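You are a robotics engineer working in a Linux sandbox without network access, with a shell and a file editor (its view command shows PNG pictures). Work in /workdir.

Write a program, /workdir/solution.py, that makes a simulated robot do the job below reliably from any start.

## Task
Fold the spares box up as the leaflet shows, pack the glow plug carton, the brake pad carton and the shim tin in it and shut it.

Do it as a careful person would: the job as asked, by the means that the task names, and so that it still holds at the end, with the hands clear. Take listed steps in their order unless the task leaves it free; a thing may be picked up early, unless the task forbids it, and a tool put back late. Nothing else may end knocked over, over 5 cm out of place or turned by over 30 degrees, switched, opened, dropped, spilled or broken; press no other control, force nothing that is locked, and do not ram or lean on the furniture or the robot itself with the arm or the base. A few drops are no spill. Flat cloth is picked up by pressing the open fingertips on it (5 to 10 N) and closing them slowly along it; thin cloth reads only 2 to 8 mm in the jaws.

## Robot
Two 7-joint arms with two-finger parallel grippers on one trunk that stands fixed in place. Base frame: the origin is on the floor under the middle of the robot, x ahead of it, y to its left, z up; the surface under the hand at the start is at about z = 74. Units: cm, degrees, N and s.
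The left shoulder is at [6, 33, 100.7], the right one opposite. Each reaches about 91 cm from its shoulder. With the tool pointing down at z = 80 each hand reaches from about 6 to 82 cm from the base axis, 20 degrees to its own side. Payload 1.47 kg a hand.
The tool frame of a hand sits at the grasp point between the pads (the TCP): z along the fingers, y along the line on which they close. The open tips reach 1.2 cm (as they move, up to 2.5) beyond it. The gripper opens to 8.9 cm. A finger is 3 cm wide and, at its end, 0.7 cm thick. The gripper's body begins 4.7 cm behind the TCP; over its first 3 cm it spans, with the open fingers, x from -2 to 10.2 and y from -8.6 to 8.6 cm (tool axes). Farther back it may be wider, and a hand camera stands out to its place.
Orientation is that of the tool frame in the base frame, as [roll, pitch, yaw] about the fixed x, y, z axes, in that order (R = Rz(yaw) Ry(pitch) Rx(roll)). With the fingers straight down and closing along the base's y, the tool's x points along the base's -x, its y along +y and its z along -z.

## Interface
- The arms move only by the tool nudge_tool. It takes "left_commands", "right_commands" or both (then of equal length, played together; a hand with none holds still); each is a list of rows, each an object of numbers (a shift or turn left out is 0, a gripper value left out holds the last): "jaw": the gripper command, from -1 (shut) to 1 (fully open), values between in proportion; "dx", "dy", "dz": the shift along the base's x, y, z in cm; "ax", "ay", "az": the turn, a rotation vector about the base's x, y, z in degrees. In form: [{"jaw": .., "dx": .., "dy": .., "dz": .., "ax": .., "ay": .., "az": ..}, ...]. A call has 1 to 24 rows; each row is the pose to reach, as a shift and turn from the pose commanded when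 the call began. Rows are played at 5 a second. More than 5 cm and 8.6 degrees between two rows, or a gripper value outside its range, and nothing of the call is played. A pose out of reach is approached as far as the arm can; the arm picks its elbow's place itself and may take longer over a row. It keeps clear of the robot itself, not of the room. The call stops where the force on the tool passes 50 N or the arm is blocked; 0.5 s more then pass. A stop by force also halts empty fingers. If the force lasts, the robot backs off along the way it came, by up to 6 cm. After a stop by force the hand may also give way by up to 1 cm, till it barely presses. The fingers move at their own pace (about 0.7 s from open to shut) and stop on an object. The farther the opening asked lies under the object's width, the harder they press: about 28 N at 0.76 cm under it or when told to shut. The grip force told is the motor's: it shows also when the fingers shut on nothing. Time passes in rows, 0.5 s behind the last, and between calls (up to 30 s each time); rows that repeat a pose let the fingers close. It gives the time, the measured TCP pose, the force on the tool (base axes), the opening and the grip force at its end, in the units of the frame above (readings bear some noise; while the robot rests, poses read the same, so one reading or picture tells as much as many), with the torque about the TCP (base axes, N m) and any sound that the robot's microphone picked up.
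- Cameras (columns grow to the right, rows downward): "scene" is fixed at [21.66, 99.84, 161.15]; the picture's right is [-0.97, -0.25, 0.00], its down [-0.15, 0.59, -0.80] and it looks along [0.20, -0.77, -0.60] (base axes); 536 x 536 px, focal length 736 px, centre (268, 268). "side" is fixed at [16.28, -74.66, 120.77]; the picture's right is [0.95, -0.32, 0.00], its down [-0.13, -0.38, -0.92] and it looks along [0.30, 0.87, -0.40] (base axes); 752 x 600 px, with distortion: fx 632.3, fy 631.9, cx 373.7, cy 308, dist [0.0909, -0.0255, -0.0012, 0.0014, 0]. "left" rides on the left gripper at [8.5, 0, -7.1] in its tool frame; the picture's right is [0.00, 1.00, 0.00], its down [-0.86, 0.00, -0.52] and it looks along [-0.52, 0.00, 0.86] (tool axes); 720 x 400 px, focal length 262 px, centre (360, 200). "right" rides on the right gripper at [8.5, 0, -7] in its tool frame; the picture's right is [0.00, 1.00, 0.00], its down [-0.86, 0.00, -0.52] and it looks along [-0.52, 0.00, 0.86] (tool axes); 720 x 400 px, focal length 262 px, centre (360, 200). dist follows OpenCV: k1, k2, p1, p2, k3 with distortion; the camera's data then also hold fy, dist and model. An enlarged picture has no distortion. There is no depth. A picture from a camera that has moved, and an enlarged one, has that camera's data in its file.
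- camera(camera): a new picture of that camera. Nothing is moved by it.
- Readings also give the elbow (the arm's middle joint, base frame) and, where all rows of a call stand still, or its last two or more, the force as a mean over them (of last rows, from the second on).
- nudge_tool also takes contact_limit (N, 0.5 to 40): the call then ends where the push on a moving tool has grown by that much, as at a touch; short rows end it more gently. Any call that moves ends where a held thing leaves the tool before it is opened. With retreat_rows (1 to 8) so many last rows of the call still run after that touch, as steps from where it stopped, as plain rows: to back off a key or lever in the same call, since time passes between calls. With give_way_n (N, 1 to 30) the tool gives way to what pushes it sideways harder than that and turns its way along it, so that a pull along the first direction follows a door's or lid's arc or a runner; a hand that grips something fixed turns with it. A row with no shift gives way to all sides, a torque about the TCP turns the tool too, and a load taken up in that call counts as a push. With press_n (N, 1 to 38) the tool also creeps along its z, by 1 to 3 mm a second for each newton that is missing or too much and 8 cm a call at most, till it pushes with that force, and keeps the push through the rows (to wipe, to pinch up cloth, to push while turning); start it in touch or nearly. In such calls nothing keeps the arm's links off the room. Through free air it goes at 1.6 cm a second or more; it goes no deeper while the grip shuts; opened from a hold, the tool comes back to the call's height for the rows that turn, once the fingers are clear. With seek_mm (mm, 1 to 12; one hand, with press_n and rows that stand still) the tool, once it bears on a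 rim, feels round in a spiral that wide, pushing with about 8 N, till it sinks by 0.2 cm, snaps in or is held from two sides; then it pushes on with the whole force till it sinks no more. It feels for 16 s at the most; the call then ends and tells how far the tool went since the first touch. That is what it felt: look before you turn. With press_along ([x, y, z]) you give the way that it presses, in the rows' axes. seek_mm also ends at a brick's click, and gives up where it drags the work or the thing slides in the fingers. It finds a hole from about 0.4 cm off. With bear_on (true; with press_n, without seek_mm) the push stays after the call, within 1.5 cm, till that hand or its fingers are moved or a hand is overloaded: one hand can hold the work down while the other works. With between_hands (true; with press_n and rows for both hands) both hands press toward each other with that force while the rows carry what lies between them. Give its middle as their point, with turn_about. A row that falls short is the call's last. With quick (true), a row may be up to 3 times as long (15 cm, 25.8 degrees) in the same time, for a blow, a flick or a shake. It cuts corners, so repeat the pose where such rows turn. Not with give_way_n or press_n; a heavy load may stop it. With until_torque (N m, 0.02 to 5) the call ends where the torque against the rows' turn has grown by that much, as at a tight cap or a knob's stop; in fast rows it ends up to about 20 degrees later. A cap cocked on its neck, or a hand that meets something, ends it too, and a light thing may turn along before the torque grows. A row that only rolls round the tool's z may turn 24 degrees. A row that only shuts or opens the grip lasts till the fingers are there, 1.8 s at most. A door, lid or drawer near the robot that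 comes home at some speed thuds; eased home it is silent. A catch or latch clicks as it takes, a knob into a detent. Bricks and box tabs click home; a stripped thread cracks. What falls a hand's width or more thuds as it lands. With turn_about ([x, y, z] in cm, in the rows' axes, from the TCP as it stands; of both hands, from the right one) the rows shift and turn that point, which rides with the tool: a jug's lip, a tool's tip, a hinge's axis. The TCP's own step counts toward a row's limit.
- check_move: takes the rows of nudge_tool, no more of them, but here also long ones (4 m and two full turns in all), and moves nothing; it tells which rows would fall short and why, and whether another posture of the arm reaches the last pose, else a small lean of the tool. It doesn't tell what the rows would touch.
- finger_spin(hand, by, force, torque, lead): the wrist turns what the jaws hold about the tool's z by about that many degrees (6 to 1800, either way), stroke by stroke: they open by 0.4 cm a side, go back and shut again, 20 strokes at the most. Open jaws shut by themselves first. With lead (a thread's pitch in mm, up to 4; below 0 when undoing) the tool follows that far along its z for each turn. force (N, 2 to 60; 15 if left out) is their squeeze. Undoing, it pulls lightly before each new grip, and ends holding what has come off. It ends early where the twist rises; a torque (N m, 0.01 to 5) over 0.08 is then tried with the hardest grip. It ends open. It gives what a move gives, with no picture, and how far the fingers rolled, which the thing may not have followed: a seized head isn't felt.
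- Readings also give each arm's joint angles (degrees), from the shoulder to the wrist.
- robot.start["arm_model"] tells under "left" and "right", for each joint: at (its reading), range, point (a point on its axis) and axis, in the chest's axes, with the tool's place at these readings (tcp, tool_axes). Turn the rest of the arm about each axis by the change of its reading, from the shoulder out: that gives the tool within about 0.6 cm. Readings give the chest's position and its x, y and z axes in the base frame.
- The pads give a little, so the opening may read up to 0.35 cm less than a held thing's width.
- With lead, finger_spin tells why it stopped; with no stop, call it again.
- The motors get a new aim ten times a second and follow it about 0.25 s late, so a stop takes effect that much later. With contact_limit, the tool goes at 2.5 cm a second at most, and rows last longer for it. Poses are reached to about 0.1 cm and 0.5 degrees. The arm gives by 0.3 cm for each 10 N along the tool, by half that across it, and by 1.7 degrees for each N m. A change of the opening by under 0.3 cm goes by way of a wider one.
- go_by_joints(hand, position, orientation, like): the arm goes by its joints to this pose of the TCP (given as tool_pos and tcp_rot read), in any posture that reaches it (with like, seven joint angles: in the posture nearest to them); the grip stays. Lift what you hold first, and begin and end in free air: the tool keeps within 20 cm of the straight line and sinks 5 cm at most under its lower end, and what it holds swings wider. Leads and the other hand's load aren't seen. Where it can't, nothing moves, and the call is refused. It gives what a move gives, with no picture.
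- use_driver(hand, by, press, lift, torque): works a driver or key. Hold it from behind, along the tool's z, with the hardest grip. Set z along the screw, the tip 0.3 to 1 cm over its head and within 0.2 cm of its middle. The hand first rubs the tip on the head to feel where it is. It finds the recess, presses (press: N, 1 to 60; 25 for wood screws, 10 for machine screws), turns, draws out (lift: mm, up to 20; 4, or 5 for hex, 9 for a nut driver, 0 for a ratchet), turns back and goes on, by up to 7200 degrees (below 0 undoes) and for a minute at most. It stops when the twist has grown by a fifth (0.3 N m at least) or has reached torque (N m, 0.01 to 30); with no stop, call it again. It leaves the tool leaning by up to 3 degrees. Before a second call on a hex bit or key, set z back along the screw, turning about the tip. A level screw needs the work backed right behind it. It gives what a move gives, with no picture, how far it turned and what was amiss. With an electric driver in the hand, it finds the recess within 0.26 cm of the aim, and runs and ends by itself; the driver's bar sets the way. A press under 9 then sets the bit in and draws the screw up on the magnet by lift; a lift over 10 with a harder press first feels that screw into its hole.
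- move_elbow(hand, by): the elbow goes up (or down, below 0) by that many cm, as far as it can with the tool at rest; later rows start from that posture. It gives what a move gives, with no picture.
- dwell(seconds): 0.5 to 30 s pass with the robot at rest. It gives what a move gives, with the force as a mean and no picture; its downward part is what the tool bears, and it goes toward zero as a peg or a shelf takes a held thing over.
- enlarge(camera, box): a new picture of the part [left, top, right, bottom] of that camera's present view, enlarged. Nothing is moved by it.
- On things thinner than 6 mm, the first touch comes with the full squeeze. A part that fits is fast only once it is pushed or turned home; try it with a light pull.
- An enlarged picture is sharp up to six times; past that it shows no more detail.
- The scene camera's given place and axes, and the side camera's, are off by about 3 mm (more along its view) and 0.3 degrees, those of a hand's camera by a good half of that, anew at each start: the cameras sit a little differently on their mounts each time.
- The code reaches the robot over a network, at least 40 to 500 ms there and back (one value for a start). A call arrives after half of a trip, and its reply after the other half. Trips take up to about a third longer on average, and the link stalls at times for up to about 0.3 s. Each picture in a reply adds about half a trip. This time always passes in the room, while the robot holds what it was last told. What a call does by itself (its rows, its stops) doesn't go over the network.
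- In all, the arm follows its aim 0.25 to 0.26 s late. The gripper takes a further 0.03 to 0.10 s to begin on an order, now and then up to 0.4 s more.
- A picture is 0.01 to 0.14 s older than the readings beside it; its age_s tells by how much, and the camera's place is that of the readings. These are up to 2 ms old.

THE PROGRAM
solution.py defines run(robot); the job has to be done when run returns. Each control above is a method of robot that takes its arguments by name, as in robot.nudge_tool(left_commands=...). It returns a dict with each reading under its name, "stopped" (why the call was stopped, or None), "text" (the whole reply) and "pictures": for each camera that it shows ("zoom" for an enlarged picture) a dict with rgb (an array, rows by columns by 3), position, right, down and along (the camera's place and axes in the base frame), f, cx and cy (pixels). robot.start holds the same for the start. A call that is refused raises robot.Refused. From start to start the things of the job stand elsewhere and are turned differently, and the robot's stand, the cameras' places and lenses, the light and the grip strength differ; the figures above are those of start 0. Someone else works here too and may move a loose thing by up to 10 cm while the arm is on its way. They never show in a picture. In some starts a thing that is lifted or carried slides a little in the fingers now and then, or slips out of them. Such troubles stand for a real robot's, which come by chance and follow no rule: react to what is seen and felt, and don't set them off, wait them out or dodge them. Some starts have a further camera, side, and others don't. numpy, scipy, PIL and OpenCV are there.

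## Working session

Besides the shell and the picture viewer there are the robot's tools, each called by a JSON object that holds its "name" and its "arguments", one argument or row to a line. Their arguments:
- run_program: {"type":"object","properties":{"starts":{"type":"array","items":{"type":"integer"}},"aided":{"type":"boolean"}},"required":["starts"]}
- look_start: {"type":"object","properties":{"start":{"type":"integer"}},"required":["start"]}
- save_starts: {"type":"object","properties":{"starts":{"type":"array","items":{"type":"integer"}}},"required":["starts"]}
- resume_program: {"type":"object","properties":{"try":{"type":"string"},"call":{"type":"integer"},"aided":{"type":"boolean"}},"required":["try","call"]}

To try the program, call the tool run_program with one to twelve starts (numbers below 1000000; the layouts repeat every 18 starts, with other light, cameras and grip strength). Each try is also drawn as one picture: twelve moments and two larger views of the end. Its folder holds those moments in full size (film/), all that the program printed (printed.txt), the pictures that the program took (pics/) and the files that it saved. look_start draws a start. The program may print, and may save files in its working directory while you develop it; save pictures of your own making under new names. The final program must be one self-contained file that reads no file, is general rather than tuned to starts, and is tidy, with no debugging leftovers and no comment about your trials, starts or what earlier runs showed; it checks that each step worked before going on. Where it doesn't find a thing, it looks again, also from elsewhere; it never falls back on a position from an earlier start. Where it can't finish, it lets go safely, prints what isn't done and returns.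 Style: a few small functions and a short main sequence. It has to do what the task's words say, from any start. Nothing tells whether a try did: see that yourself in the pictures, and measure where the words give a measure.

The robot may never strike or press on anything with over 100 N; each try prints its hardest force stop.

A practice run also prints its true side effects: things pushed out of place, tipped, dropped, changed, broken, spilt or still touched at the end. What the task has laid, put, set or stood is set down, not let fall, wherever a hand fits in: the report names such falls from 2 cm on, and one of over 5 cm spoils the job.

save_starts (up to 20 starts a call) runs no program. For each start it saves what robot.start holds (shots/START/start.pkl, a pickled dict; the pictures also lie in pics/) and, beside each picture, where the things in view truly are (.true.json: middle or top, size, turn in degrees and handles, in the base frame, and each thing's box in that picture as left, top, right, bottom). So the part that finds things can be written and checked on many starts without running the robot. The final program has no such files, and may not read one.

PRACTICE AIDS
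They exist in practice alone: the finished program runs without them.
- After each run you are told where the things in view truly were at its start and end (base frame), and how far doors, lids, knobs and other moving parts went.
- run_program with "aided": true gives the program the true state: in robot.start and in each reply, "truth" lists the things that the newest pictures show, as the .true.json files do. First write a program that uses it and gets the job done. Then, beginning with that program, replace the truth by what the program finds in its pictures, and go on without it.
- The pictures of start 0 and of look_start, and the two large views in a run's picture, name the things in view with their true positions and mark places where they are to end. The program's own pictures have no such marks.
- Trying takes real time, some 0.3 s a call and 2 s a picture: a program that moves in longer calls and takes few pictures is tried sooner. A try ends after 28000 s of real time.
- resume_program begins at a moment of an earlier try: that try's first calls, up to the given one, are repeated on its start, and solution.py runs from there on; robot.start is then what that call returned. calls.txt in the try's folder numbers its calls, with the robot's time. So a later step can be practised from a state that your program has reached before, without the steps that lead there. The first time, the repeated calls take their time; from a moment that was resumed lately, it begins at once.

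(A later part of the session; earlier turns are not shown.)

{"name": "run_program", "arguments": {
  "starts": [1034,1035,1039,1040,1041,1042,1027,1029,1037,1038,1043,1031],
  "aided": true
}}

```text
start 1034: the program ran to its end; ended at 614 s after 271 calls; force stops 0; side effects: none; picture: runs/064_start1034/film.png
truly, at the start (base frame, cm): spares box middle [43.7, -0.2, 74.1], turned -122.0 degrees; glow plug carton middle [36.6, 19.8, 74.9], turned -143.0 degrees; spares box inside top [43.8, -0.3, 74.3], turned -122.0 degrees; brake pad carton middle [53.0, 16.1, 74.9], turned 157.0 degrees; shim tin middle [32.6, -19.6, 74.9], turned 176.0 degrees; spares box right back ear middle [46.4, -13.4, 74.1], turned to 0.0 degrees (shut 90.0, open 0.0); spares box right side middle [38.5, -8.6, 74.1], turned to 0.0 degrees (shut 90.0, open 0.0); spares box right lid wing middle [54.7, -17.4, 74.1], turned to 0.0 degrees (shut 90.0, open 0.0); spares box back wall middle [51.6, -5.1, 74.1], turned to -0.0 degrees (shut 90.0, open 0.0); spares box left front ear middle [40.7, 13.1, 74.1], turned to -0.0 degrees (shut 90.0, open 0.0); spares box lid middle [59.1, -9.8, 74.1], turned to 0.0 degrees (shut 90.0, open 0.0); spares box right front ear middle [30.4, -3.6, 74.1], turned to -0.0 degrees (shut 90.0, open 0.0); spares box left side middle [48.9, 8.1, 74.1], turned to 0.0 degrees (shut 90.0, open 0.0); spares box inner wall middle [31.6, 7.3, 74.1], turned to 0.0 degrees (shut 90.0, open 0.0); spares box wall top middle [33.6, 6.0, 74.1], turned to -0.0 degrees (shut 90.0, open 0.0); spares box front wall middle [35.8, 4.7, 74.1], turned to -0.0 degrees (shut 90.0, open 0.0)
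truly, at the end (base frame, cm): spares box middle [39.3, -0.4, 74.1], turned -93.0 degrees; glow plug carton middle [37.2, -4.4, 75.2], turned 176.0 degrees; spares box inside top [39.4, -0.4, 74.3], turned -93.0 degrees; brake pad carton middle [38.2, 3.7, 75.2], turned 177.0 degrees; shim tin middle [42.6, -0.1, 75.2], turned -172.0 degrees; sealed bearing middle [51.5, -42.0, 74.4], turned -90.0 degrees; sealed bearing middle [51.5, -48.0, 74.4], turned -90.0 degrees; sealed bearing middle [57.5, -42.0, 74.4], turned -90.0 degrees; sealed bearing middle [57.5, -48.0, 74.4], turned -90.0 degrees; input shaft middle [66.0, -40.5, 78.3], turned -90.0 degrees; geared output shaft middle [66.0, -47.5, 77.3], turned -90.0 degrees; spares box right side middle [38.8, -8.1, 76.3], turned to 89.1 degrees (shut 90.0, open 0.0); spares box right lid wing middle [39.1, -7.7, 76.8], turned to 87.3 degrees (shut 90.0, open 0.0); spares box left side middle [39.7, 7.3, 76.3], turned to 89.1 degrees (shut 90.0, open 0.0); spares box left lid wing middle [39.9, 6.9, 76.8], turned to 87.3 degrees (shut 90.0, open 0.0); spares box left front ear middle [32.7, 5.0, 76.3], turned to 89.5 degrees (shut 90.0, open 0.0)
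truly, parts that move: spares box right back ear turns from 90 (shut) to 0 (open) degrees: 0 at the start, -25.8 to 161.2 on the way, 89.5 at the end; spares box right side turns from 90 (shut) to 0 (open) degrees: 0 at the start, 0 to 145.2 on the way, 89.1 at the end; spares box right lid wing turns from 90 (shut) to 0 (open) degrees: 0 at the start, 0 to 93.3 on the way, 87.3 at the end; spares box back wall turns from 90 (shut) to 0 (open) degrees: -0 at the start, -0.8 to 90.6 on the way, 89.8 at the end; spares box left front ear turns from 90 (shut) to 0 (open) degrees: -0 at the start, -27 to 165.1 on the way, 89.5 at the end; spares box lid turns from 90 (shut) to 0 (open) degrees: 0 at the start, -0.2 to 90.5 on the way, 90.5 at the end; spares box right front ear turns from 90 (shut) to 0 (open) degrees: -0 at the start, -25.8 to 162.9 on the way, 89.5 at the end; spares box left side turns from 90 (shut) to 0 (open) degrees: 0 at the start, 0 to 145.6 on the way, 89.1 at the end
The box is packed and shut.
END real 1296s RS=89 RF=90 RB=90 LS=89 LF=90 LB=90 WT=89 IW=91 FW=91 BW=91 LID=90 RW=86 LW=86 FL=89

start 1035: the program ran to its end; ended at 575 s after 270 calls; force stops 0; side effects: none; picture: runs/064_start1035/film.png
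truly, at the start (base frame, cm): spares box middle [44.1, -1.6, 74.1], turned -107.0 degrees; glow plug carton middle [36.7, 16.4, 74.9], turned 78.0 degrees; spares box inside top [44.2, -1.6, 74.3], turned -107.0 degrees; brake pad carton middle [25.0, 17.3, 74.9], turned -140.0 degrees; shim tin middle [45.2, -19.7, 74.9], turned 20.0 degrees; spares box right side middle [41.3, -11.0, 74.1], turned to 0.0 degrees (shut 90.0, open 0.0); spares box right back ear middle [50.1, -13.6, 74.1], turned to 0.0 degrees (shut 90.0, open 0.0); spares box right front ear middle [32.1, -8.2, 74.1], turned to -0.0 degrees (shut 90.0, open 0.0); spares box left front ear middle [37.7, 10.5, 74.1], turned to -0.0 degrees (shut 90.0, open 0.0); spares box left side middle [46.8, 7.8, 74.1], turned to 0.0 degrees (shut 90.0, open 0.0); spares box right lid wing middle [59.2, -15.3, 74.1], turned to 0.0 degrees (shut 90.0, open 0.0); spares box back wall middle [53.0, -4.2, 74.1], turned to -0.0 degrees (shut 90.0, open 0.0); spares box front wall middle [35.1, 1.1, 74.1], turned to -0.0 degrees (shut 90.0, open 0.0); spares box left back ear middle [55.7, 5.2, 74.1], turned to 0.0 degrees (shut 90.0, open 0.0); spares box lid middle [61.4, -6.7, 74.1], turned to 0.0 degrees (shut 90.0, open 0.0); spares box wall top middle [32.7, 1.8, 74.1], turned to -0.0 degrees (shut 90.0, open 0.0)
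truly, at the end (base frame, cm): spares box middle [38.4, -2.2, 74.1], turned -92.0 degrees; glow plug carton middle [36.6, -6.1, 75.2], turned -3.0 degrees; spares box inside top [38.6, -2.2, 74.3], turned -92.0 degrees; brake pad carton middle [37.1, 1.9, 75.2], turned 178.0 degrees; shim tin middle [41.7, -2.0, 75.2], turned 33.0 degrees; sealed bearing middle [51.5, -42.0, 74.4], turned -90.0 degrees; sealed bearing middle [51.5, -48.0, 74.4], turned -90.0 degrees; sealed bearing middle [57.5, -42.0, 74.4], turned -90.0 degrees; sealed bearing middle [57.5, -48.0, 74.4], turned -90.0 degrees; input shaft middle [66.0, -40.5, 78.3], turned -90.0 degrees; spares box right side middle [38.2, -9.9, 76.3], turned to 89.1 degrees (shut 90.0, open 0.0); spares box right lid wing middle [38.4, -9.5, 76.8], turned to 87.3 degrees (shut 90.0, open 0.0); geared output shaft middle [66.0, -47.5, 77.3], turned -90.0 degrees; spares box right front ear middle [31.4, -6.9, 76.3], turned to 89.5 degrees (shut 90.0, open 0.0); spares box right back ear middle [45.1, -7.6, 76.3], turned to 89.5 degrees (shut 90.0, open 0.0); spares box left side middle [38.7, 5.5, 76.3], turned to 89.1 degrees (shut 90.0, open 0.0)
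truly, parts that move: spares box right side turns from 90 (shut) to 0 (open) degrees: 0 at the start, 0 to 145.1 on the way, 89.1 at the end; spares box right back ear turns from 90 (shut) to 0 (open) degrees: 0 at the start, -25.6 to 163.8 on the way, 89.5 at the end; spares box right front ear turns from 90 (shut) to 0 (open) degrees: -0 at the start, -25.6 to 164.6 on the way, 89.5 at the end; spares box left front ear turns from 90 (shut) to 0 (open) degrees: -0 at the start, -33.8 to 160.9 on the way, 89.5 at the end; spares box left side turns from 90 (shut) to 0 (open) degrees: 0 at the start, 0 to 147.8 on the way, 89.1 at the end; spares box right lid wing turns from 90 (shut) to 0 (open) degrees: 0 at the start, -0.1 to 98.1 on the way, 87.3 at the end; spares box back wall turns from 90 (shut) to 0 (open) degrees: -0 at the start, -0.8 to 90.6 on the way, 89.9 at the end; spares box front wall turns from 90 (shut) to 0 (open) degrees: -0 at the start, -0.3 to 90.7 on the way, 89.4 at the end
The box is packed and shut.
END real 1202s RS=89 RF=90 RB=90 LS=89 LF=90 LB=89 WT=88 IW=93 FW=91 BW=90 LID=89 RW=86 LW=86 FL=89

start 1039: the program ran to its end; ended at 581 s after 279 calls; force stops 0; side effects: none; picture: runs/064_start1039/film.png
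truly, at the start (base frame, cm): spares box middle [45.2, -3.0, 74.1], turned -60.0 degrees; glow plug carton middle [41.8, 18.2, 74.9], turned -18.0 degrees; spares box inside top [45.3, -2.9, 74.3], turned -60.0 degrees; brake pad carton middle [56.2, 20.7, 74.9], turned 12.0 degrees; shim tin middle [44.5, -24.3, 74.9], turned 170.0 degrees; spares box wall top middle [34.9, -8.9, 74.1], turned to -0.0 degrees (shut 90.0, open 0.0); spares box front wall middle [37.1, -7.7, 74.1], turned to -0.0 degrees (shut 90.0, open 0.0); spares box inner wall middle [32.8, -10.1, 74.1], turned to 0.0 degrees (shut 90.0, open 0.0); spares box right front ear middle [41.8, -16.3, 74.1], turned to -0.0 degrees (shut 90.0, open 0.0); spares box right side middle [50.1, -11.5, 74.1], turned to 0.0 degrees (shut 90.0, open 0.0); spares box left front ear middle [32.1, 0.7, 74.1], turned to -0.0 degrees (shut 90.0, open 0.0); spares box left back ear middle [48.4, 10.1, 74.1], turned to 0.0 degrees (shut 90.0, open 0.0); spares box left side middle [40.3, 5.5, 74.1], turned to 0.0 degrees (shut 90.0, open 0.0); spares box left lid wing middle [56.8, 13.8, 74.1], turned to 0.0 degrees (shut 90.0, open 0.0); spares box back wall middle [53.3, 1.6, 74.1], turned to -0.0 degrees (shut 90.0, open 0.0); spares box right back ear middle [58.1, -6.9, 74.1], turned to 0.0 degrees (shut 90.0, open 0.0)
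truly, at the end (base frame, cm): spares box middle [39.4, -4.2, 74.1], turned -85.0 degrees; glow plug carton middle [37.8, -8.6, 75.2], turned 5.0 degrees; spares box inside top [39.5, -4.2, 74.3], turned -85.0 degrees; brake pad carton middle [37.4, -0.6, 75.2], turned 6.0 degrees; shim tin middle [42.5, -3.8, 75.2], turned -170.0 degrees; sealed bearing middle [61.5, -42.0, 74.4], turned -90.0 degrees; spares box right side middle [40.1, -11.9, 76.3], turned to 89.2 degrees (shut 90.0, open 0.0); spares box right lid wing middle [40.3, -11.5, 76.8], turned to 87.3 degrees (shut 90.0, open 0.0); sealed bearing middle [61.5, -48.0, 74.4], turned -90.0 degrees; spares box right front ear middle [33.0, -9.8, 76.3], turned to 89.5 degrees (shut 90.0, open 0.0); spares box right back ear middle [46.7, -8.8, 76.3], turned to 89.5 degrees (shut 90.0, open 0.0); spares box wall top middle [32.5, -4.9, 78.5], turned to 89.5 degrees (shut 90.0, open 0.0); sealed bearing middle [67.5, -42.0, 74.4], turned -90.0 degrees; spares box lid middle [39.9, -4.2, 78.4], turned to 90.9 degrees (shut 90.0, open 0.0); spares box lid flap middle [33.3, -4.8, 76.7], turned to 88.7 degrees (shut 90.0, open 0.0); sealed bearing middle [67.5, -48.0, 74.4], turned -90.0 degrees
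truly, parts that move: spares box wall top turns from 90 (shut) to 0 (open) degrees: -0 at the start, -0 to 90.5 on the way, 89.5 at the end; spares box front wall turns from 90 (shut) to 0 (open) degrees: -0 at the start, -0.2 to 90.7 on the way, 89.3 at the end; spares box inner wall turns from 90 (shut) to 0 (open) degrees: 0 at the start, 0 to 110.1 on the way, 89.9 at the end; spares box right front ear turns from 90 (shut) to 0 (open) degrees: -0 at the start, -26.9 to 161.9 on the way, 89.5 at the end; spares box right side turns from 90 (shut) to 0 (open) degrees: 0 at the start, 0 to 145.6 on the way, 89.2 at the end; spares box left front ear turns from 90 (shut) to 0 (open) degrees: -0 at the start, -27.9 to 161.1 on the way, 89.5 at the end; spares box left back ear turns from 90 (shut) to 0 (open) degrees: 0 at the start, -27.9 to 163.3 on the way, 89.5 at the end; spares box left side turns from 90 (shut) to 0 (open) degrees: 0 at the start, 0 to 146.5 on the way, 89.2 at the end
The box is packed and shut.
END real 1261s LS=88 LF=90 LB=89 RS=88 RF=90 RB=90 WT=89 IW=90 FW=90 BW=91 LID=90 LW=87 RW=87 FL=90

start 1040: the program ran to its end; ended at 615 s after 284 calls; force stops 0; side effects: none; picture: runs/064_start1040/film.png
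truly, at the start (base frame, cm): spares box middle [40.5, 1.7, 74.1], turned -74.0 degrees; glow plug carton middle [55.0, 20.3, 74.9], turned 96.0 degrees; spares box inside top [40.6, 1.7, 74.3], turned -74.0 degrees; brake pad carton middle [29.0, 19.8, 74.9], turned -76.0 degrees; shim tin middle [36.3, -22.4, 74.9], turned -163.0 degrees; spares box right side middle [43.1, -7.8, 74.1], turned to 0.0 degrees (shut 90.0, open 0.0); spares box right front ear middle [33.9, -10.3, 74.1], turned to -0.0 degrees (shut 90.0, open 0.0); spares box right back ear middle [52.0, -5.3, 74.1], turned to 0.0 degrees (shut 90.0, open 0.0); spares box left back ear middle [46.8, 13.6, 74.1], turned to 0.0 degrees (shut 90.0, open 0.0); spares box front wall middle [31.5, -0.8, 74.1], turned to -0.0 degrees (shut 90.0, open 0.0); spares box wall top middle [29.1, -1.5, 74.1], turned to -0.0 degrees (shut 90.0, open 0.0); spares box left lid wing middle [55.9, 15.1, 74.1], turned to 0.0 degrees (shut 90.0, open 0.0); spares box inner wall middle [26.7, -2.1, 74.1], turned to 0.0 degrees (shut 90.0, open 0.0); spares box back wall middle [49.5, 4.2, 74.1], turned to -0.0 degrees (shut 90.0, open 0.0); spares box left side middle [37.9, 11.2, 74.1], turned to 0.0 degrees (shut 90.0, open 0.0); spares box right lid wing middle [60.6, -1.9, 74.1], turned to 0.0 degrees (shut 90.0, open 0.0)
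truly, at the end (base frame, cm): spares box middle [36.5, 1.1, 74.1], turned -84.0 degrees; glow plug carton middle [35.2, -3.0, 75.2], turned 5.0 degrees; spares box inside top [36.7, 1.1, 74.3], turned -84.0 degrees; brake pad carton middle [34.8, 4.7, 75.2], turned -174.0 degrees; shim tin middle [40.0, 2.0, 75.2], turned -142.0 degrees; sealed bearing middle [56.5, -42.0, 74.4], turned -90.0 degrees; sealed bearing middle [56.5, -48.0, 74.4], turned -90.0 degrees; sealed bearing middle [62.5, -42.0, 74.4], turned -90.0 degrees; sealed bearing middle [62.5, -48.0, 74.4], turned -90.0 degrees; spares box left lid wing middle [36.0, 8.4, 76.8], turned to 87.3 degrees (shut 90.0, open 0.0); spares box left side middle [35.7, 8.7, 76.3], turned to 89.1 degrees (shut 90.0, open 0.0); spares box right side middle [37.3, -6.5, 76.3], turned to 89.1 degrees (shut 90.0, open 0.0); spares box right lid wing middle [37.5, -6.1, 76.8], turned to 87.3 degrees (shut 90.0, open 0.0); spares box left back ear middle [42.8, 7.0, 76.3], turned to 89.5 degrees (shut 90.0, open 0.0); spares box left front ear middle [29.2, 5.3, 76.3], turned to 89.5 degrees (shut 90.0, open 0.0); input shaft middle [71.0, -40.5, 78.3], turned -90.0 degrees
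truly, parts that move: spares box right side turns from 90 (shut) to 0 (open) degrees: 0 at the start, 0 to 145 on the way, 89.1 at the end; spares box right front ear turns from 90 (shut) to 0 (open) degrees: -0 at the start, -25.2 to 163.4 on the way, 89.5 at the end; spares box right back ear turns from 90 (shut) to 0 (open) degrees: 0 at the start, -25.2 to 163.6 on the way, 89.7 at the end; spares box left back ear turns from 90 (shut) to 0 (open) degrees: 0 at the start, -27.9 to 162.4 on the way, 89.5 at the end; spares box front wall turns from 90 (shut) to 0 (open) degrees: -0 at the start, -0.3 to 90.7 on the way, 89.4 at the end; spares box wall top turns from 90 (shut) to 0 (open) degrees: -0 at the start, -0 to 88.7 on the way, 88.7 at the end; spares box left lid wing turns from 90 (shut) to 0 (open) degrees: 0 at the start, 0 to 88.6 on the way, 87.3 at the end; spares box inner wall turns from 90 (shut) to 0 (open) degrees: 0 at the start, 0 to 111.3 on the way, 91.9 at the end
The box is packed and shut.
END real 1307s LS=88 LF=90 LB=91 RS=89 RF=90 RB=90 WT=88 IW=92 FW=90 BW=91 LID=90 LW=86 RW=86 FL=89

start 1041: the program ran to its end; ended at 599 s after 268 calls; force stops 0; side effects: none; picture: runs/064_start1041/film.png
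truly, at the start (base frame, cm): spares box middle [42.2, -8.3, 74.1], turned -88.0 degrees; glow plug carton middle [28.6, 8.2, 74.9], turned -116.0 degrees; spares box inside top [42.4, -8.3, 74.3], turned -88.0 degrees; brake pad carton middle [39.1, 10.6, 74.9], turned -67.0 degrees; shim tin middle [38.6, -27.0, 74.9], turned 32.0 degrees; spares box right side middle [42.7, -18.1, 74.1], turned to 0.0 degrees (shut 90.0, open 0.0); spares box right front ear middle [33.1, -18.5, 74.1], turned to -0.0 degrees (shut 90.0, open 0.0); spares box right back ear middle [51.9, -17.7, 74.1], turned to 0.0 degrees (shut 90.0, open 0.0); spares box left lid wing middle [60.2, 1.3, 74.1], turned to 0.0 degrees (shut 90.0, open 0.0); spares box left back ear middle [51.1, 1.9, 74.1], turned to 0.0 degrees (shut 90.0, open 0.0); spares box front wall middle [32.9, -8.7, 74.1], turned to -0.0 degrees (shut 90.0, open 0.0); spares box wall top middle [30.4, -8.8, 74.1], turned to -0.0 degrees (shut 90.0, open 0.0); spares box back wall middle [51.5, -7.9, 74.1], turned to -0.0 degrees (shut 90.0, open 0.0); spares box inner wall middle [28.0, -8.9, 74.1], turned to 0.0 degrees (shut 90.0, open 0.0); spares box left side middle [41.8, 1.5, 74.1], turned to 0.0 degrees (shut 90.0, open 0.0); spares box right lid wing middle [61.0, -16.3, 74.1], turned to 0.0 degrees (shut 90.0, open 0.0)
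truly, at the end (base frame, cm): spares box middle [36.4, -6.0, 74.1], turned -90.0 degrees; glow plug carton middle [34.7, -9.9, 75.2], turned 179.0 degrees; spares box inside top [36.6, -6.0, 74.3], turned -90.0 degrees; brake pad carton middle [35.0, -2.0, 75.2], turned 0.0 degrees; shim tin middle [39.6, -5.7, 75.2], turned 46.0 degrees; sealed bearing middle [51.5, -47.0, 74.4], turned -90.0 degrees; sealed bearing middle [51.5, -53.0, 74.4], turned -90.0 degrees; sealed bearing middle [57.5, -47.0, 74.4], turned -90.0 degrees; spares box right lid wing middle [36.7, -13.3, 76.8], turned to 87.3 degrees (shut 90.0, open 0.0); spares box right side middle [36.4, -13.7, 76.3], turned to 89.1 degrees (shut 90.0, open 0.0); sealed bearing middle [57.5, -53.0, 74.4], turned -90.0 degrees; spares box right front ear middle [29.6, -11.0, 76.3], turned to 89.5 degrees (shut 90.0, open 0.0); spares box right back ear middle [43.3, -11.3, 76.3], turned to 89.5 degrees (shut 90.0, open 0.0); input shaft middle [66.0, -45.5, 78.3], turned -90.0 degrees; spares box lid middle [36.9, -6.0, 78.4], turned to 90.4 degrees (shut 90.0, open 0.0); spares box wall top middle [29.6, -6.0, 78.5], turned to 89.4 degrees (shut 90.0, open 0.0)
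truly, parts that move: spares box right side turns from 90 (shut) to 0 (open) degrees: 0 at the start, 0 to 144.6 on the way, 89.1 at the end; spares box right front ear turns from 90 (shut) to 0 (open) degrees: -0 at the start, -24.1 to 162.3 on the way, 89.5 at the end; spares box right back ear turns from 90 (shut) to 0 (open) degrees: 0 at the start, -24.1 to 161.3 on the way, 89.5 at the end; spares box left lid wing turns from 90 (shut) to 0 (open) degrees: 0 at the start, 0 to 97.2 on the way, 87.3 at the end; spares box left back ear turns from 90 (shut) to 0 (open) degrees: 0 at the start, -26.8 to 162.7 on the way, 91.4 at the end; spares box front wall turns from 90 (shut) to 0 (open) degrees: -0 at the start, -0.2 to 90.7 on the way, 89.3 at the end; spares box wall top turns from 90 (shut) to 0 (open) degrees: -0 at the start, -0 to 90 on the way, 89.4 at the end; spares box back wall turns from 90 (shut) to 0 (open) degrees: -0 at the start, -0.8 to 90.6 on the way, 89.8 at the end
The box is packed and shut.
END real 1217s LS=88 LF=90 LB=92 RS=88 RF=90 RB=89 WT=89 IW=91 FW=91 BW=91 LID=90 LW=86 RW=86 FL=90

start 1042: the program ran to its end; ended at 984 s after 488 calls; force stops 0; side effects: none; picture: runs/064_start1042/film.png
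truly, at the start (base frame, cm): spares box middle [48.9, -8.7, 74.1], turned -89.0 degrees; glow plug carton middle [35.3, 8.7, 74.9], turned 99.0 degrees; spares box inside top [49.1, -8.6, 74.3], turned -89.0 degrees; brake pad carton middle [64.9, 8.0, 74.9], turned 165.0 degrees; shim tin middle [47.4, -27.4, 74.9], turned 141.0 degrees; spares box left side middle [48.8, 1.2, 74.1], turned to 0.0 degrees (shut 90.0, open 0.0); spares box left front ear middle [39.3, 1.0, 74.1], turned to -0.0 degrees (shut 90.0, open 0.0); spares box left back ear middle [58.0, 1.3, 74.1], turned to 0.0 degrees (shut 90.0, open 0.0); spares box right front ear middle [39.5, -18.6, 74.1], turned to -0.0 degrees (shut 90.0, open 0.0); spares box right side middle [49.1, -18.5, 74.1], turned to 0.0 degrees (shut 90.0, open 0.0); spares box front wall middle [39.6, -8.8, 74.1], turned to -0.0 degrees (shut 90.0, open 0.0); spares box wall top middle [37.1, -8.8, 74.1], turned to -0.0 degrees (shut 90.0, open 0.0); spares box inner wall middle [34.7, -8.9, 74.1], turned to 0.0 degrees (shut 90.0, open 0.0); spares box right back ear middle [58.3, -18.3, 74.1], turned to 0.0 degrees (shut 90.0, open 0.0); spares box back wall middle [58.2, -8.5, 74.1], turned to -0.0 degrees (shut 90.0, open 0.0); spares box left lid wing middle [67.2, 0.4, 74.1], turned to 0.0 degrees (shut 90.0, open 0.0)
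truly, at the end (base frame, cm): spares box middle [43.1, -6.0, 74.1], turned -87.0 degrees; glow plug carton middle [42.0, -9.4, 75.2], turned 3.0 degrees; spares box inside top [43.2, -6.0, 74.3], turned -87.0 degrees; brake pad carton middle [41.3, -2.1, 75.2], turned 3.0 degrees; shim tin middle [46.2, -5.4, 75.2], turned 159.0 degrees; spares box right side middle [43.5, -13.7, 76.3], turned to 89.1 degrees (shut 90.0, open 0.0); spares box right front ear middle [36.5, -11.4, 76.3], turned to 89.5 degrees (shut 90.0, open 0.0); sealed bearing middle [61.5, -52.0, 74.4], turned -90.0 degrees; spares box right lid wing middle [58.7, -13.9, 82.0], turned to 1.4 degrees (shut 90.0, open 0.0); spares box wall top middle [36.2, -6.4, 78.5], turned to 86.7 degrees (shut 90.0, open 0.0); spares box right back ear middle [50.3, -10.8, 76.3], turned to 88.2 degrees (shut 90.0, open 0.0); sealed bearing middle [61.5, -58.0, 74.4], turned -90.0 degrees; spares box front wall middle [35.9, -6.4, 76.3], turned to 89.3 degrees (shut 90.0, open 0.0); spares box inner wall middle [36.6, -6.4, 76.4], turned to 92.3 degrees (shut 90.0, open 0.0); sealed bearing middle [67.5, -52.0, 74.4], turned -90.0 degrees
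truly, parts that move: spares box left side turns from 90 (shut) to 0 (open) degrees: 0 at the start, 0 to 144.2 on the way, 89.1 at the end; spares box left front ear turns from 90 (shut) to 0 (open) degrees: -0 at the start, -23.1 to 162 on the way, 89.5 at the end; spares box left back ear turns from 90 (shut) to 0 (open) degrees: 0 at the start, -23 to 163.2 on the way, 90.4 at the end; spares box right front ear turns from 90 (shut) to 0 (open) degrees: -0 at the start, -26.6 to 161 on the way, 89.5 at the end; spares box right side turns from 90 (shut) to 0 (open) degrees: 0 at the start, 0 to 145.5 on the way, 89.1 at the end; spares box front wall turns from 90 (shut) to 0 (open) degrees: -0 at the start, -0.2 to 90.7 on the way, 89.3 at the end; spares box wall top turns from 90 (shut) to 0 (open) degrees: -0 at the start, -0 to 89.9 on the way, 86.7 at the end; spares box inner wall turns from 90 (shut) to 0 (open) degrees: 0 at the start, 0 to 109.1 on the way, 92.3 at the end
Mishap: not all is packed
Mishap: not all is packed
Mishap: a place is out of reach
Mishap: a place is out of reach
Mishap: a place is out of reach
Mishap: a place is out of reach
Mishap: a place is out of reach
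Mishap: a place is out of reach
Mishap: a place is out of reach
Mishap: a place is out of reach
Mishap: a place is out of reach
Mishap: a place is out of reach
Not done: shut the lid
END real 1541s LS=88 LF=90 LB=91 RS=89 RF=90 RB=88 WT=88 IW=93 FW=91 BW=35 LID=14 RW=2

start 1027: the program ran to its end; ended at 636 s after 310 calls; force stops 0; side effects: none; picture: runs/064_start1027/film.png
truly, at the start (base frame, cm): spares box middle [35.6, 21.8, 74.1], turned -121.0 degrees; glow plug carton middle [38.7, -4.2, 74.9], turned -165.0 degrees; spares box inside top [35.7, 21.7, 74.3], turned -121.0 degrees; brake pad carton middle [53.1, 30.3, 74.9], turned -140.0 degrees; shim tin middle [38.2, -12.9, 74.9], turned 45.0 degrees; spares box right lid wing middle [46.7, 4.7, 74.1], turned to 0.0 degrees (shut 90.0, open 0.0); spares box right back ear middle [38.4, 8.6, 74.1], turned to 0.0 degrees (shut 90.0, open 0.0); spares box lid middle [51.0, 12.4, 74.1], turned to 0.0 degrees (shut 90.0, open 0.0); spares box lid flap middle [58.1, 8.0, 74.1], turned to 0.0 degrees (shut 90.0, open 0.0); spares box left side middle [40.7, 30.2, 74.1], turned to 0.0 degrees (shut 90.0, open 0.0); spares box left front ear middle [32.6, 35.2, 74.1], turned to -0.0 degrees (shut 90.0, open 0.0); spares box back wall middle [43.5, 17.0, 74.1], turned to -0.0 degrees (shut 90.0, open 0.0); spares box left back ear middle [48.6, 25.3, 74.1], turned to 0.0 degrees (shut 90.0, open 0.0); spares box right side middle [30.4, 13.5, 74.1], turned to 0.0 degrees (shut 90.0, open 0.0); spares box left lid wing middle [55.9, 19.7, 74.1], turned to 0.0 degrees (shut 90.0, open 0.0); spares box front wall middle [27.6, 26.7, 74.1], turned to -0.0 degrees (shut 90.0,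 open 0.0)
truly, at the end (base frame, cm): spares box middle [37.0, 9.6, 74.1], turned -95.0 degrees; glow plug carton middle [34.8, 5.6, 75.2], turned 175.0 degrees; spares box inside top [37.2, 9.6, 74.3], turned -95.0 degrees; brake pad carton middle [35.8, 13.7, 75.2], turned 175.0 degrees; shim tin middle [40.2, 9.8, 75.2], turned 55.0 degrees; sealed bearing middle [51.5, -38.0, 74.4], turned -90.0 degrees; sealed bearing middle [51.5, -32.0, 74.4], turned -90.0 degrees; spares box left lid wing middle [37.9, 16.8, 76.8], turned to 87.3 degrees (shut 90.0, open 0.0); spares box left side middle [37.7, 17.3, 76.3], turned to 89.2 degrees (shut 90.0, open 0.0); sealed bearing middle [57.5, -38.0, 74.4], turned -90.0 degrees; spares box left front ear middle [30.6, 15.1, 76.3], turned to 89.5 degrees (shut 90.0, open 0.0); sealed bearing middle [57.5, -32.0, 74.4], turned -90.0 degrees; spares box left back ear middle [44.2, 14.3, 76.3], turned to 90.0 degrees (shut 90.0, open 0.0); spares box wall top middle [30.2, 10.2, 78.5], turned to 90.1 degrees (shut 90.0, open 0.0); spares box lid middle [37.5, 9.6, 78.4], turned to 90.6 degrees (shut 90.0, open 0.0); spares box lid flap middle [30.9, 10.1, 76.6], turned to 89.0 degrees (shut 90.0, open 0.0)
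truly, parts that move: spares box right lid wing turns from 90 (shut) to 0 (open) degrees: 0 at the start, 0 to 91.6 on the way, 87.3 at the end; spares box right back ear turns from 90 (shut) to 0 (open) degrees: 0 at the start, -22.7 to 163.1 on the way, 90.1 at the end; spares box lid turns from 90 (shut) to 0 (open) degrees: 0 at the start, -0.2 to 90.6 on the way, 90.6 at the end; spares box lid flap turns from 90 (shut) to 0 (open) degrees: 0 at the start, 0 to 100.2 on the way, 89 at the end; spares box left side turns from 90 (shut) to 0 (open) degrees: 0 at the start, 0 to 144.1 on the way, 89.2 at the end; spares box left front ear turns from 90 (shut) to 0 (open) degrees: -0 at the start, -22.8 to 161.5 on the way, 89.5 at the end; spares box back wall turns from 90 (shut) to 0 (open) degrees: -0 at the start, -0.8 to 90.6 on the way, 89.7 at the end; spares box left back ear turns from 90 (shut) to 0 (open) degrees: 0 at the start, -22.7 to 164.1 on the way, 90 at the end
Mishap: a place is out of reach
The box is packed and shut.
END real 1228s RS=88 RF=90 RB=91 LS=88 LF=91 LB=90 WT=89 IW=90 FW=90 BW=91 LID=90 RW=86 LW=86 FL=89

start 1029: the program ran to its end; ended at 576 s after 269 calls; force stops 0; side effects: none; picture: runs/064_start1029/film.png
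truly, at the start (base frame, cm): spares box middle [45.0, -7.3, 74.1], turned -82.0 degrees; glow plug carton middle [36.4, 11.9, 74.9], turned 73.0 degrees; spares box inside top [45.2, -7.2, 74.3], turned -82.0 degrees; brake pad carton middle [54.0, 11.3, 74.9], turned -55.0 degrees; shim tin middle [41.3, -29.1, 74.9], turned 78.0 degrees; spares box right side middle [46.3, -17.0, 74.1], turned to 0.0 degrees (shut 90.0, open 0.0); spares box left side middle [43.7, 2.5, 74.1], turned to 0.0 degrees (shut 90.0, open 0.0); spares box right back ear middle [55.5, -15.7, 74.1], turned to 0.0 degrees (shut 90.0, open 0.0); spares box left back ear middle [52.9, 3.7, 74.1], turned to 0.0 degrees (shut 90.0, open 0.0); spares box right front ear middle [36.8, -18.2, 74.1], turned to -0.0 degrees (shut 90.0, open 0.0); spares box left front ear middle [34.2, 1.2, 74.1], turned to -0.0 degrees (shut 90.0, open 0.0); spares box left lid wing middle [62.0, 3.9, 74.1], turned to 0.0 degrees (shut 90.0, open 0.0); spares box right lid wing middle [64.4, -13.5, 74.1], turned to 0.0 degrees (shut 90.0, open 0.0); spares box back wall middle [54.2, -6.0, 74.1], turned to -0.0 degrees (shut 90.0, open 0.0); spares box front wall middle [35.7, -8.5, 74.1], turned to -0.0 degrees (shut 90.0, open 0.0); spares box wall top middle [33.3, -8.8, 74.1], turned to -0.0 degrees (shut 90.0, open 0.0)
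truly, at the end (base frame, cm): spares box middle [38.1, -6.2, 74.1], turned -90.0 degrees; glow plug carton middle [36.1, -10.9, 75.2], turned 0.0 degrees; spares box inside top [38.3, -6.2, 74.3], turned -90.0 degrees; brake pad carton middle [36.4, -2.0, 75.2], turned 0.0 degrees; shim tin middle [41.3, -5.8, 75.2], turned 93.0 degrees; spares box right lid wing middle [38.4, -13.5, 76.8], turned to 87.3 degrees (shut 90.0, open 0.0); spares box right side middle [38.2, -13.9, 76.3], turned to 89.1 degrees (shut 90.0, open 0.0); sealed bearing middle [56.5, -52.0, 74.4], turned -90.0 degrees; spares box right front ear middle [31.3, -11.2, 76.3], turned to 89.5 degrees (shut 90.0, open 0.0); sealed bearing middle [56.5, -58.0, 74.4], turned -90.0 degrees; spares box right back ear middle [45.0, -11.4, 76.3], turned to 89.5 degrees (shut 90.0, open 0.0); sealed bearing middle [62.5, -52.0, 74.4], turned -90.0 degrees; spares box wall top middle [31.3, -6.2, 78.5], turned to 89.1 degrees (shut 90.0, open 0.0); spares box lid middle [38.6, -6.2, 78.4], turned to 90.3 degrees (shut 90.0, open 0.0); spares box lid flap middle [32.0, -6.2, 76.7], turned to 89.2 degrees (shut 90.0, open 0.0); spares box inner wall middle [31.7, -6.2, 76.3], turned to 90.5 degrees (shut 90.0, open 0.0)
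truly, parts that move: spares box right side turns from 90 (shut) to 0 (open) degrees: 0 at the start, 0 to 145.5 on the way, 89.1 at the end; spares box left side turns from 90 (shut) to 0 (open) degrees: 0 at the start, 0 to 144 on the way, 89.1 at the end; spares box right back ear turns from 90 (shut) to 0 (open) degrees: 0 at the start, -26.6 to 161.3 on the way, 89.5 at the end; spares box left back ear turns from 90 (shut) to 0 (open) degrees: 0 at the start, -22.5 to 161.1 on the way, 89.8 at the end; spares box right front ear turns from 90 (shut) to 0 (open) degrees: -0 at the start, -26.6 to 162.7 on the way, 89.5 at the end; spares box left front ear turns from 90 (shut) to 0 (open) degrees: -0 at the start, -22.6 to 164.4 on the way, 89.5 at the end; spares box left lid wing turns from 90 (shut) to 0 (open) degrees: 0 at the start, 0 to 98.5 on the way, 87.3 at the end; spares box right lid wing turns from 90 (shut) to 0 (open) degrees: 0 at the start, -0.3 to 90.5 on the way, 87.3 at the end
The box is packed and shut.
END real 1268s LS=89 LF=90 LB=91 RS=89 RF=90 RB=90 WT=88 IW=91 FW=90 BW=91 LID=90 LW=86 RW=86 FL=90

start 1037: the program ran to its end; ended at 767 s after 305 calls; force stops 0; side effects: none; picture: runs/064_start1037/film.png
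truly, at the start (base frame, cm): spares box middle [35.7, 14.0, 74.1], turned -96.0 degrees; glow plug carton middle [31.9, 30.1, 74.9], turned 97.0 degrees; spares box inside top [35.9, 13.9, 74.3], turned -96.0 degrees; brake pad carton middle [56.6, 28.6, 74.9], turned 116.0 degrees; shim tin middle [41.3, -12.0, 74.9], turned -27.0 degrees; spares box right back ear middle [43.9, 3.2, 74.1], turned to 0.0 degrees (shut 90.0, open 0.0); spares box right lid wing middle [53.0, 3.2, 74.1], turned to 0.0 degrees (shut 90.0, open 0.0); spares box right side middle [34.6, 4.2, 74.1], turned to 0.0 degrees (shut 90.0, open 0.0); spares box back wall middle [45.0, 13.0, 74.1], turned to -0.0 degrees (shut 90.0, open 0.0); spares box lid middle [53.7, 12.0, 74.1], turned to -0.0 degrees (shut 90.0, open 0.0); spares box left back ear middle [45.9, 22.7, 74.1], turned to 0.0 degrees (shut 90.0, open 0.0); spares box left side middle [36.7, 23.7, 74.1], turned to 0.0 degrees (shut 90.0, open 0.0); spares box left lid wing middle [54.9, 20.8, 74.1], turned to 0.0 degrees (shut 90.0, open 0.0); spares box lid flap middle [62.0, 11.2, 74.1], turned to 0.0 degrees (shut 90.0, open 0.0); spares box right front ear middle [25.2, 5.2, 74.1], turned to -0.0 degrees (shut 90.0, open 0.0); spares box left front ear middle [27.2, 24.7, 74.1], turned to -0.0 degrees (shut 90.0, open 0.0)
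truly, at the end (base frame, cm): spares box middle [33.8, 9.3, 74.1], turned -91.0 degrees; glow plug carton middle [32.1, 5.6, 75.2], turned -1.0 degrees; spares box inside top [33.9, 9.3, 74.3], turned -91.0 degrees; brake pad carton middle [32.4, 13.4, 75.2], turned -1.0 degrees; shim tin middle [36.7, 9.6, 75.2], turned -13.0 degrees; spares box left lid wing middle [34.2, 16.6, 76.8], turned to 87.3 degrees (shut 90.0, open 0.0); spares box left side middle [33.9, 17.0, 76.3], turned to 89.3 degrees (shut 90.0, open 0.0); sealed bearing middle [56.5, -38.0, 74.4], turned -90.0 degrees; sealed bearing middle [56.5, -32.0, 74.4], turned -90.0 degrees; spares box left back ear middle [40.6, 14.5, 76.3], turned to 90.8 degrees (shut 90.0, open 0.0); spares box left front ear middle [27.0, 14.4, 76.3], turned to 89.5 degrees (shut 90.0, open 0.0); spares box lid middle [34.4, 9.3, 78.4], turned to 91.9 degrees (shut 90.0, open 0.0); sealed bearing middle [62.5, -38.0, 74.4], turned -90.0 degrees; spares box wall top middle [26.9, 9.4, 78.4], turned to 90.7 degrees (shut 90.0, open 0.0); sealed bearing middle [62.5, -32.0, 74.4], turned -90.0 degrees; spares box lid flap middle [27.7, 9.4, 76.6], turned to 87.4 degrees (shut 90.0, open 0.0)
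truly, parts that move: spares box right back ear turns from 90 (shut) to 0 (open) degrees: 0 at the start, -25.8 to 161.8 on the way, 91 at the end; spares box right lid wing turns from 90 (shut) to 0 (open) degrees: 0 at the start, -0.7 to 95.9 on the way, 87.3 at the end; spares box right side turns from 90 (shut) to 0 (open) degrees: 0 at the start, 0 to 145.2 on the way, 89.3 at the end; spares box back wall turns from 90 (shut) to 0 (open) degrees: -0 at the start, -0.9 to 90.6 on the way, 88.5 at the end; spares box lid turns from 90 (shut) to 0 (open) degrees: -0 at the start, -0.2 to 91.9 on the way, 91.9 at the end; spares box left back ear turns from 90 (shut) to 0 (open) degrees: 0 at the start, -23.1 to 162.4 on the way, 90.8 at the end; spares box left side turns from 90 (shut) to 0 (open) degrees: 0 at the start, 0 to 144.2 on the way, 89.3 at the end; spares box left lid wing turns from 90 (shut) to 0 (open) degrees: 0 at the start, 0 to 95.9 on the way, 87.3 at the end
Mishap: a place is out of reach
The box is packed and shut.
END real 1367s RS=88 RF=90 RB=91 LS=88 LF=90 LB=91 FW=90 WT=90 IW=89 BW=88 LID=91 RW=87 LW=87 FL=89

start 1038: the program ran to its end; ended at 710 s after 304 calls; force stops 0; side effects: none; picture: runs/064_start1038/film.png
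truly, at the start (base frame, cm): spares box middle [37.6, 3.3, 74.1], turned -121.0 degrees; glow plug carton middle [28.0, 22.4, 74.9], turned 103.0 degrees; spares box inside top [37.7, 3.3, 74.3], turned -121.0 degrees; brake pad carton middle [45.5, 21.5, 74.9], turned 108.0 degrees; shim tin middle [35.3, -18.1, 74.9], turned 146.0 degrees; spares box right back ear middle [40.5, -9.8, 74.1], turned to 0.0 degrees (shut 90.0, open 0.0); spares box right lid wing middle [48.8, -13.7, 74.1], turned to 0.0 degrees (shut 90.0, open 0.0); spares box back wall middle [45.6, -1.4, 74.1], turned to -0.0 degrees (shut 90.0, open 0.0); spares box lid middle [53.1, -6.0, 74.1], turned to 0.0 degrees (shut 90.0, open 0.0); spares box right side middle [32.5, -5.1, 74.1], turned to 0.0 degrees (shut 90.0, open 0.0); spares box lid flap middle [60.3, -10.3, 74.1], turned to 0.0 degrees (shut 90.0, open 0.0); spares box left lid wing middle [57.9, 1.5, 74.1], turned to 0.0 degrees (shut 90.0, open 0.0); spares box left back ear middle [50.6, 7.0, 74.1], turned to 0.0 degrees (shut 90.0, open 0.0); spares box left front ear middle [34.4, 16.6, 74.1], turned to -0.0 degrees (shut 90.0, open 0.0); spares box left side middle [42.6, 11.8, 74.1], turned to 0.0 degrees (shut 90.0, open 0.0); spares box right front ear middle [24.4, -0.2, 74.1], turned to -0.0 degrees (shut 90.0, open 0.0)
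truly, at the end (base frame, cm): spares box middle [33.9, 3.8, 74.1], turned -93.0 degrees; glow plug carton middle [31.7, -0.1, 75.2], turned -4.0 degrees; spares box inside top [34.0, 3.8, 74.3], turned -93.0 degrees; brake pad carton middle [32.6, 8.0, 75.2], turned -3.0 degrees; shim tin middle [37.2, 4.1, 75.2], turned 158.0 degrees; sealed bearing middle [51.5, -37.0, 74.4], turned -90.0 degrees; sealed bearing middle [51.5, -43.0, 74.4], turned -90.0 degrees; sealed bearing middle [57.5, -37.0, 74.4], turned -90.0 degrees; sealed bearing middle [57.5, -43.0, 74.4], turned -90.0 degrees; spares box left lid wing middle [34.6, 11.1, 76.8], turned to 87.3 degrees (shut 90.0, open 0.0); spares box left side middle [34.3, 11.5, 76.3], turned to 89.1 degrees (shut 90.0, open 0.0); input shaft middle [66.0, -35.5, 78.3], turned -90.0 degrees; geared output shaft middle [66.0, -42.5, 77.3], turned -90.0 degrees; spares box left front ear middle [27.3, 9.2, 76.3], turned to 89.5 degrees (shut 90.0, open 0.0); spares box left back ear middle [41.0, 8.6, 76.3], turned to 89.7 degrees (shut 90.0, open 0.0); spares box lid middle [34.4, 3.8, 78.4], turned to 90.9 degrees (shut 90.0, open 0.0)
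truly, parts that move: spares box right back ear turns from 90 (shut) to 0 (open) degrees: 0 at the start, -23.7 to 162.6 on the way, 89.8 at the end; spares box right lid wing turns from 90 (shut) to 0 (open) degrees: 0 at the start, 0 to 98.1 on the way, 87.3 at the end; spares box back wall turns from 90 (shut) to 0 (open) degrees: -0 at the start, -0.8 to 90.6 on the way, 89.4 at the end; spares box lid turns from 90 (shut) to 0 (open) degrees: 0 at the start, -0.3 to 90.9 on the way, 90.9 at the end; spares box right side turns from 90 (shut) to 0 (open) degrees: 0 at the start, 0 to 144.4 on the way, 89.1 at the end; spares box lid flap turns from 90 (shut) to 0 (open) degrees: 0 at the start, 0 to 105.5 on the way, 88.5 at the end; spares box left lid wing turns from 90 (shut) to 0 (open) degrees: 0 at the start, -0.3 to 95.5 on the way, 87.3 at the end; spares box left back ear turns from 90 (shut) to 0 (open) degrees: 0 at the start, -22.6 to 162.6 on the way, 89.7 at the end
Mishap: a place is out of reach
Mishap: a place is out of reach
The box is packed and shut.
END real 1282s RS=89 RF=90 RB=90 LS=89 LF=90 LB=90 WT=89 IW=90 FW=91 BW=91 LID=91 RW=86 LW=86 FL=89

start 1043: the program ran to its end; ended at 581 s after 275 calls; force stops 0; side effects: none; picture: runs/064_start1043/film.png
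truly, at the start (base frame, cm): spares box middle [53.9, -4.4, 74.1], turned -43.0 degrees; glow plug carton middle [39.6, 10.8, 74.9], turned 172.0 degrees; spares box inside top [54.0, -4.2, 74.3], turned -43.0 degrees; brake pad carton middle [45.8, 17.5, 74.9], turned 50.0 degrees; shim tin middle [79.5, -11.9, 74.9], turned 71.0 degrees; spares box left back ear middle [53.1, 9.1, 74.1], turned to 0.0 degrees (shut 90.0, open 0.0); spares box left side middle [46.7, 2.3, 74.1], turned to 0.0 degrees (shut 90.0, open 0.0); spares box inner wall middle [44.2, -14.8, 74.1], turned to 0.0 degrees (shut 90.0, open 0.0); spares box left lid wing middle [60.0, 15.1, 74.1], turned to 0.0 degrees (shut 90.0, open 0.0); spares box wall top middle [45.8, -13.0, 74.1], turned to -0.0 degrees (shut 90.0, open 0.0); spares box front wall middle [47.5, -11.2, 74.1], turned to -0.0 degrees (shut 90.0, open 0.0); spares box right front ear middle [54.6, -18.0, 74.1], turned to -0.0 degrees (shut 90.0, open 0.0); spares box left front ear middle [40.2, -4.6, 74.1], turned to -0.0 degrees (shut 90.0, open 0.0); spares box back wall middle [60.3, 2.5, 74.1], turned to -0.0 degrees (shut 90.0, open 0.0); spares box lid middle [66.3, 8.9, 74.1], turned to 0.0 degrees (shut 90.0, open 0.0); spares box right side middle [61.1, -11.1, 74.1], turned to 0.0 degrees (shut 90.0, open 0.0)
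truly, at the end (base frame, cm): spares box middle [38.8, -4.6, 74.1], turned -89.0 degrees; glow plug carton middle [37.3, -8.8, 75.2], turned -179.0 degrees; spares box inside top [39.0, -4.6, 74.3], turned -89.0 degrees; brake pad carton middle [37.0, -0.8, 75.2], turned 1.0 degrees; shim tin middle [42.3, -4.0, 75.2], turned 147.0 degrees; spares box right side middle [38.9, -12.3, 76.3], turned to 89.2 degrees (shut 90.0, open 0.0); spares box right lid wing middle [39.3, -11.9, 76.8], turned to 87.3 degrees (shut 90.0, open 0.0); spares box right front ear middle [32.0, -9.7, 76.3], turned to 89.5 degrees (shut 90.0, open 0.0); spares box right back ear middle [45.7, -9.7, 76.3], turned to 89.5 degrees (shut 90.0, open 0.0); spares box wall top middle [32.0, -4.7, 78.5], turned to 89.8 degrees (shut 90.0, open 0.0); spares box lid middle [39.4, -4.6, 78.4], turned to 91.8 degrees (shut 90.0, open 0.0); spares box lid flap middle [32.7, -4.7, 76.7], turned to 87.7 degrees (shut 90.0, open 0.0); spares box inner wall middle [32.3, -4.7, 76.3], turned to 89.6 degrees (shut 90.0, open 0.0); spares box front wall middle [31.6, -4.7, 76.3], turned to 89.3 degrees (shut 90.0, open 0.0)
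truly, parts that move: spares box left back ear turns from 90 (shut) to 0 (open) degrees: 0 at the start, -22 to 163.1 on the way, 89.4 at the end; spares box left side turns from 90 (shut) to 0 (open) degrees: 0 at the start, 0 to 143.8 on the way, 89.2 at the end; spares box inner wall turns from 90 (shut) to 0 (open) degrees: 0 at the start, 0 to 109.8 on the way, 89.6 at the end; spares box left lid wing turns from 90 (shut) to 0 (open) degrees: 0 at the start, 0 to 97 on the way, 87.3 at the end; spares box wall top turns from 90 (shut) to 0 (open) degrees: -0 at the start, -0 to 94.1 on the way, 89.8 at the end; spares box front wall turns from 90 (shut) to 0 (open) degrees: -0 at the start, -0.1 to 90.7 on the way, 89.3 at the end; spares box right front ear turns from 90 (shut) to 0 (open) degrees: -0 at the start, -27.7 to 162.4 on the way, 89.5 at the end; spares box left front ear turns from 90 (shut) to 0 (open) degrees: -0 at the start, -22.1 to 163.3 on the way, 89.5 at the end
The box is packed and shut.
END real 1165s LS=89 LF=91 LB=90 RS=89 RF=90 RB=90 WT=89 IW=90 FW=90 LID=90 LW=86 BW=89 RW=86 FL=88

start 1031: the program ran to its end; ended at 601 s after 277 calls; force stops 0; side effects: none; picture: runs/064_start1031/film.png
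truly, at the start (base frame, cm): spares box middle [36.6, -3.4, 74.1], turned -88.0 degrees; glow plug carton middle [25.4, 14.5, 74.9], turned -111.0 degrees; spares box inside top [36.8, -3.4, 74.3], turned -88.0 degrees; brake pad carton middle [39.3, 14.4, 74.9], turned 124.0 degrees; shim tin middle [32.3, -27.6, 74.9], turned -106.0 degrees; spares box right lid wing middle [55.3, -11.6, 74.1], turned to 0.0 degrees (shut 90.0, open 0.0); spares box right back ear middle [46.2, -12.9, 74.1], turned to 0.0 degrees (shut 90.0, open 0.0); input shaft middle [66.0, -45.5, 78.3], turned -90.0 degrees; sealed bearing middle [57.5, -47.0, 74.4], turned -90.0 degrees; spares box lid middle [54.7, -2.8, 74.1], turned to 0.0 degrees (shut 90.0, open 0.0); spares box lid flap middle [63.1, -2.5, 74.1], turned to 0.0 degrees (shut 90.0, open 0.0); sealed bearing middle [51.5, -47.0, 74.4], turned -90.0 degrees; box leaflet middle [84.4, -7.0, 87.3], turned -92.0 degrees; spares box left back ear middle [45.5, 6.7, 74.1], turned to 0.0 degrees (shut 90.0, open 0.0); spares box left side middle [36.3, 6.4, 74.1], turned to 0.0 degrees (shut 90.0, open 0.0); spares box right side middle [37.0, -13.3, 74.1], turned to 0.0 degrees (shut 90.0, open 0.0)
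truly, at the end (base frame, cm): spares box middle [34.5, -3.3, 74.1], turned -95.0 degrees; glow plug carton middle [32.1, -7.4, 75.2], turned 175.0 degrees; spares box inside top [34.6, -3.3, 74.3], turned -95.0 degrees; brake pad carton middle [33.2, 0.9, 75.2], turned 175.0 degrees; shim tin middle [37.5, -3.1, 75.2], turned -98.0 degrees; sealed bearing middle [51.5, -47.0, 74.4], turned -90.0 degrees; sealed bearing middle [51.5, -53.0, 74.4], turned -90.0 degrees; sealed bearing middle [57.5, -47.0, 74.4], turned -90.0 degrees; sealed bearing middle [57.5, -53.0, 74.4], turned -90.0 degrees; spares box right lid wing middle [34.1, -10.6, 76.8], turned to 87.3 degrees (shut 90.0, open 0.0); spares box right side middle [33.8, -11.0, 76.3], turned to 89.1 degrees (shut 90.0, open 0.0); input shaft middle [66.0, -45.5, 78.3], turned -90.0 degrees; spares box right back ear middle [40.8, -9.2, 76.3], turned to 90.4 degrees (shut 90.0, open 0.0); spares box right front ear middle [27.2, -7.6, 76.3], turned to 89.5 degrees (shut 90.0, open 0.0); geared output shaft middle [66.0, -52.5, 77.3], turned -90.0 degrees; spares box lid middle [35.0, -3.4, 78.4], turned to 90.5 degrees (shut 90.0, open 0.0)
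truly, parts that move: spares box right lid wing turns from 90 (shut) to 0 (open) degrees: 0 at the start, 0 to 91.9 on the way, 87.3 at the end; spares box right back ear turns from 90 (shut) to 0 (open) degrees: 0 at the start, -21.9 to 163.2 on the way, 90.4 at the end; spares box lid turns from 90 (shut) to 0 (open) degrees: 0 at the start, -0.2 to 90.5 on the way, 90.5 at the end; spares box lid flap turns from 90 (shut) to 0 (open) degrees: 0 at the start, 0 to 103.6 on the way, 88.5 at the end; spares box left back ear turns from 90 (shut) to 0 (open) degrees: 0 at the start, -27.9 to 161.9 on the way, 89.5 at the end; spares box left side turns from 90 (shut) to 0 (open) degrees: 0 at the start, 0 to 146.5 on the way, 89.1 at the end; spares box right side turns from 90 (shut) to 0 (open) degrees: 0 at the start, 0 to 143.8 on the way, 89.1 at the end; spares box left lid wing turns from 90 (shut) to 0 (open) degrees: 0 at the start, 0 to 103.1 on the way, 87.3 at the end
The box is packed and shut.
END real 1184s LS=89 LF=90 LB=90 RS=89 RF=90 RB=91 WT=89 IW=91 FW=90 BW=91 LID=90 LW=86 RW=86 FL=89
```

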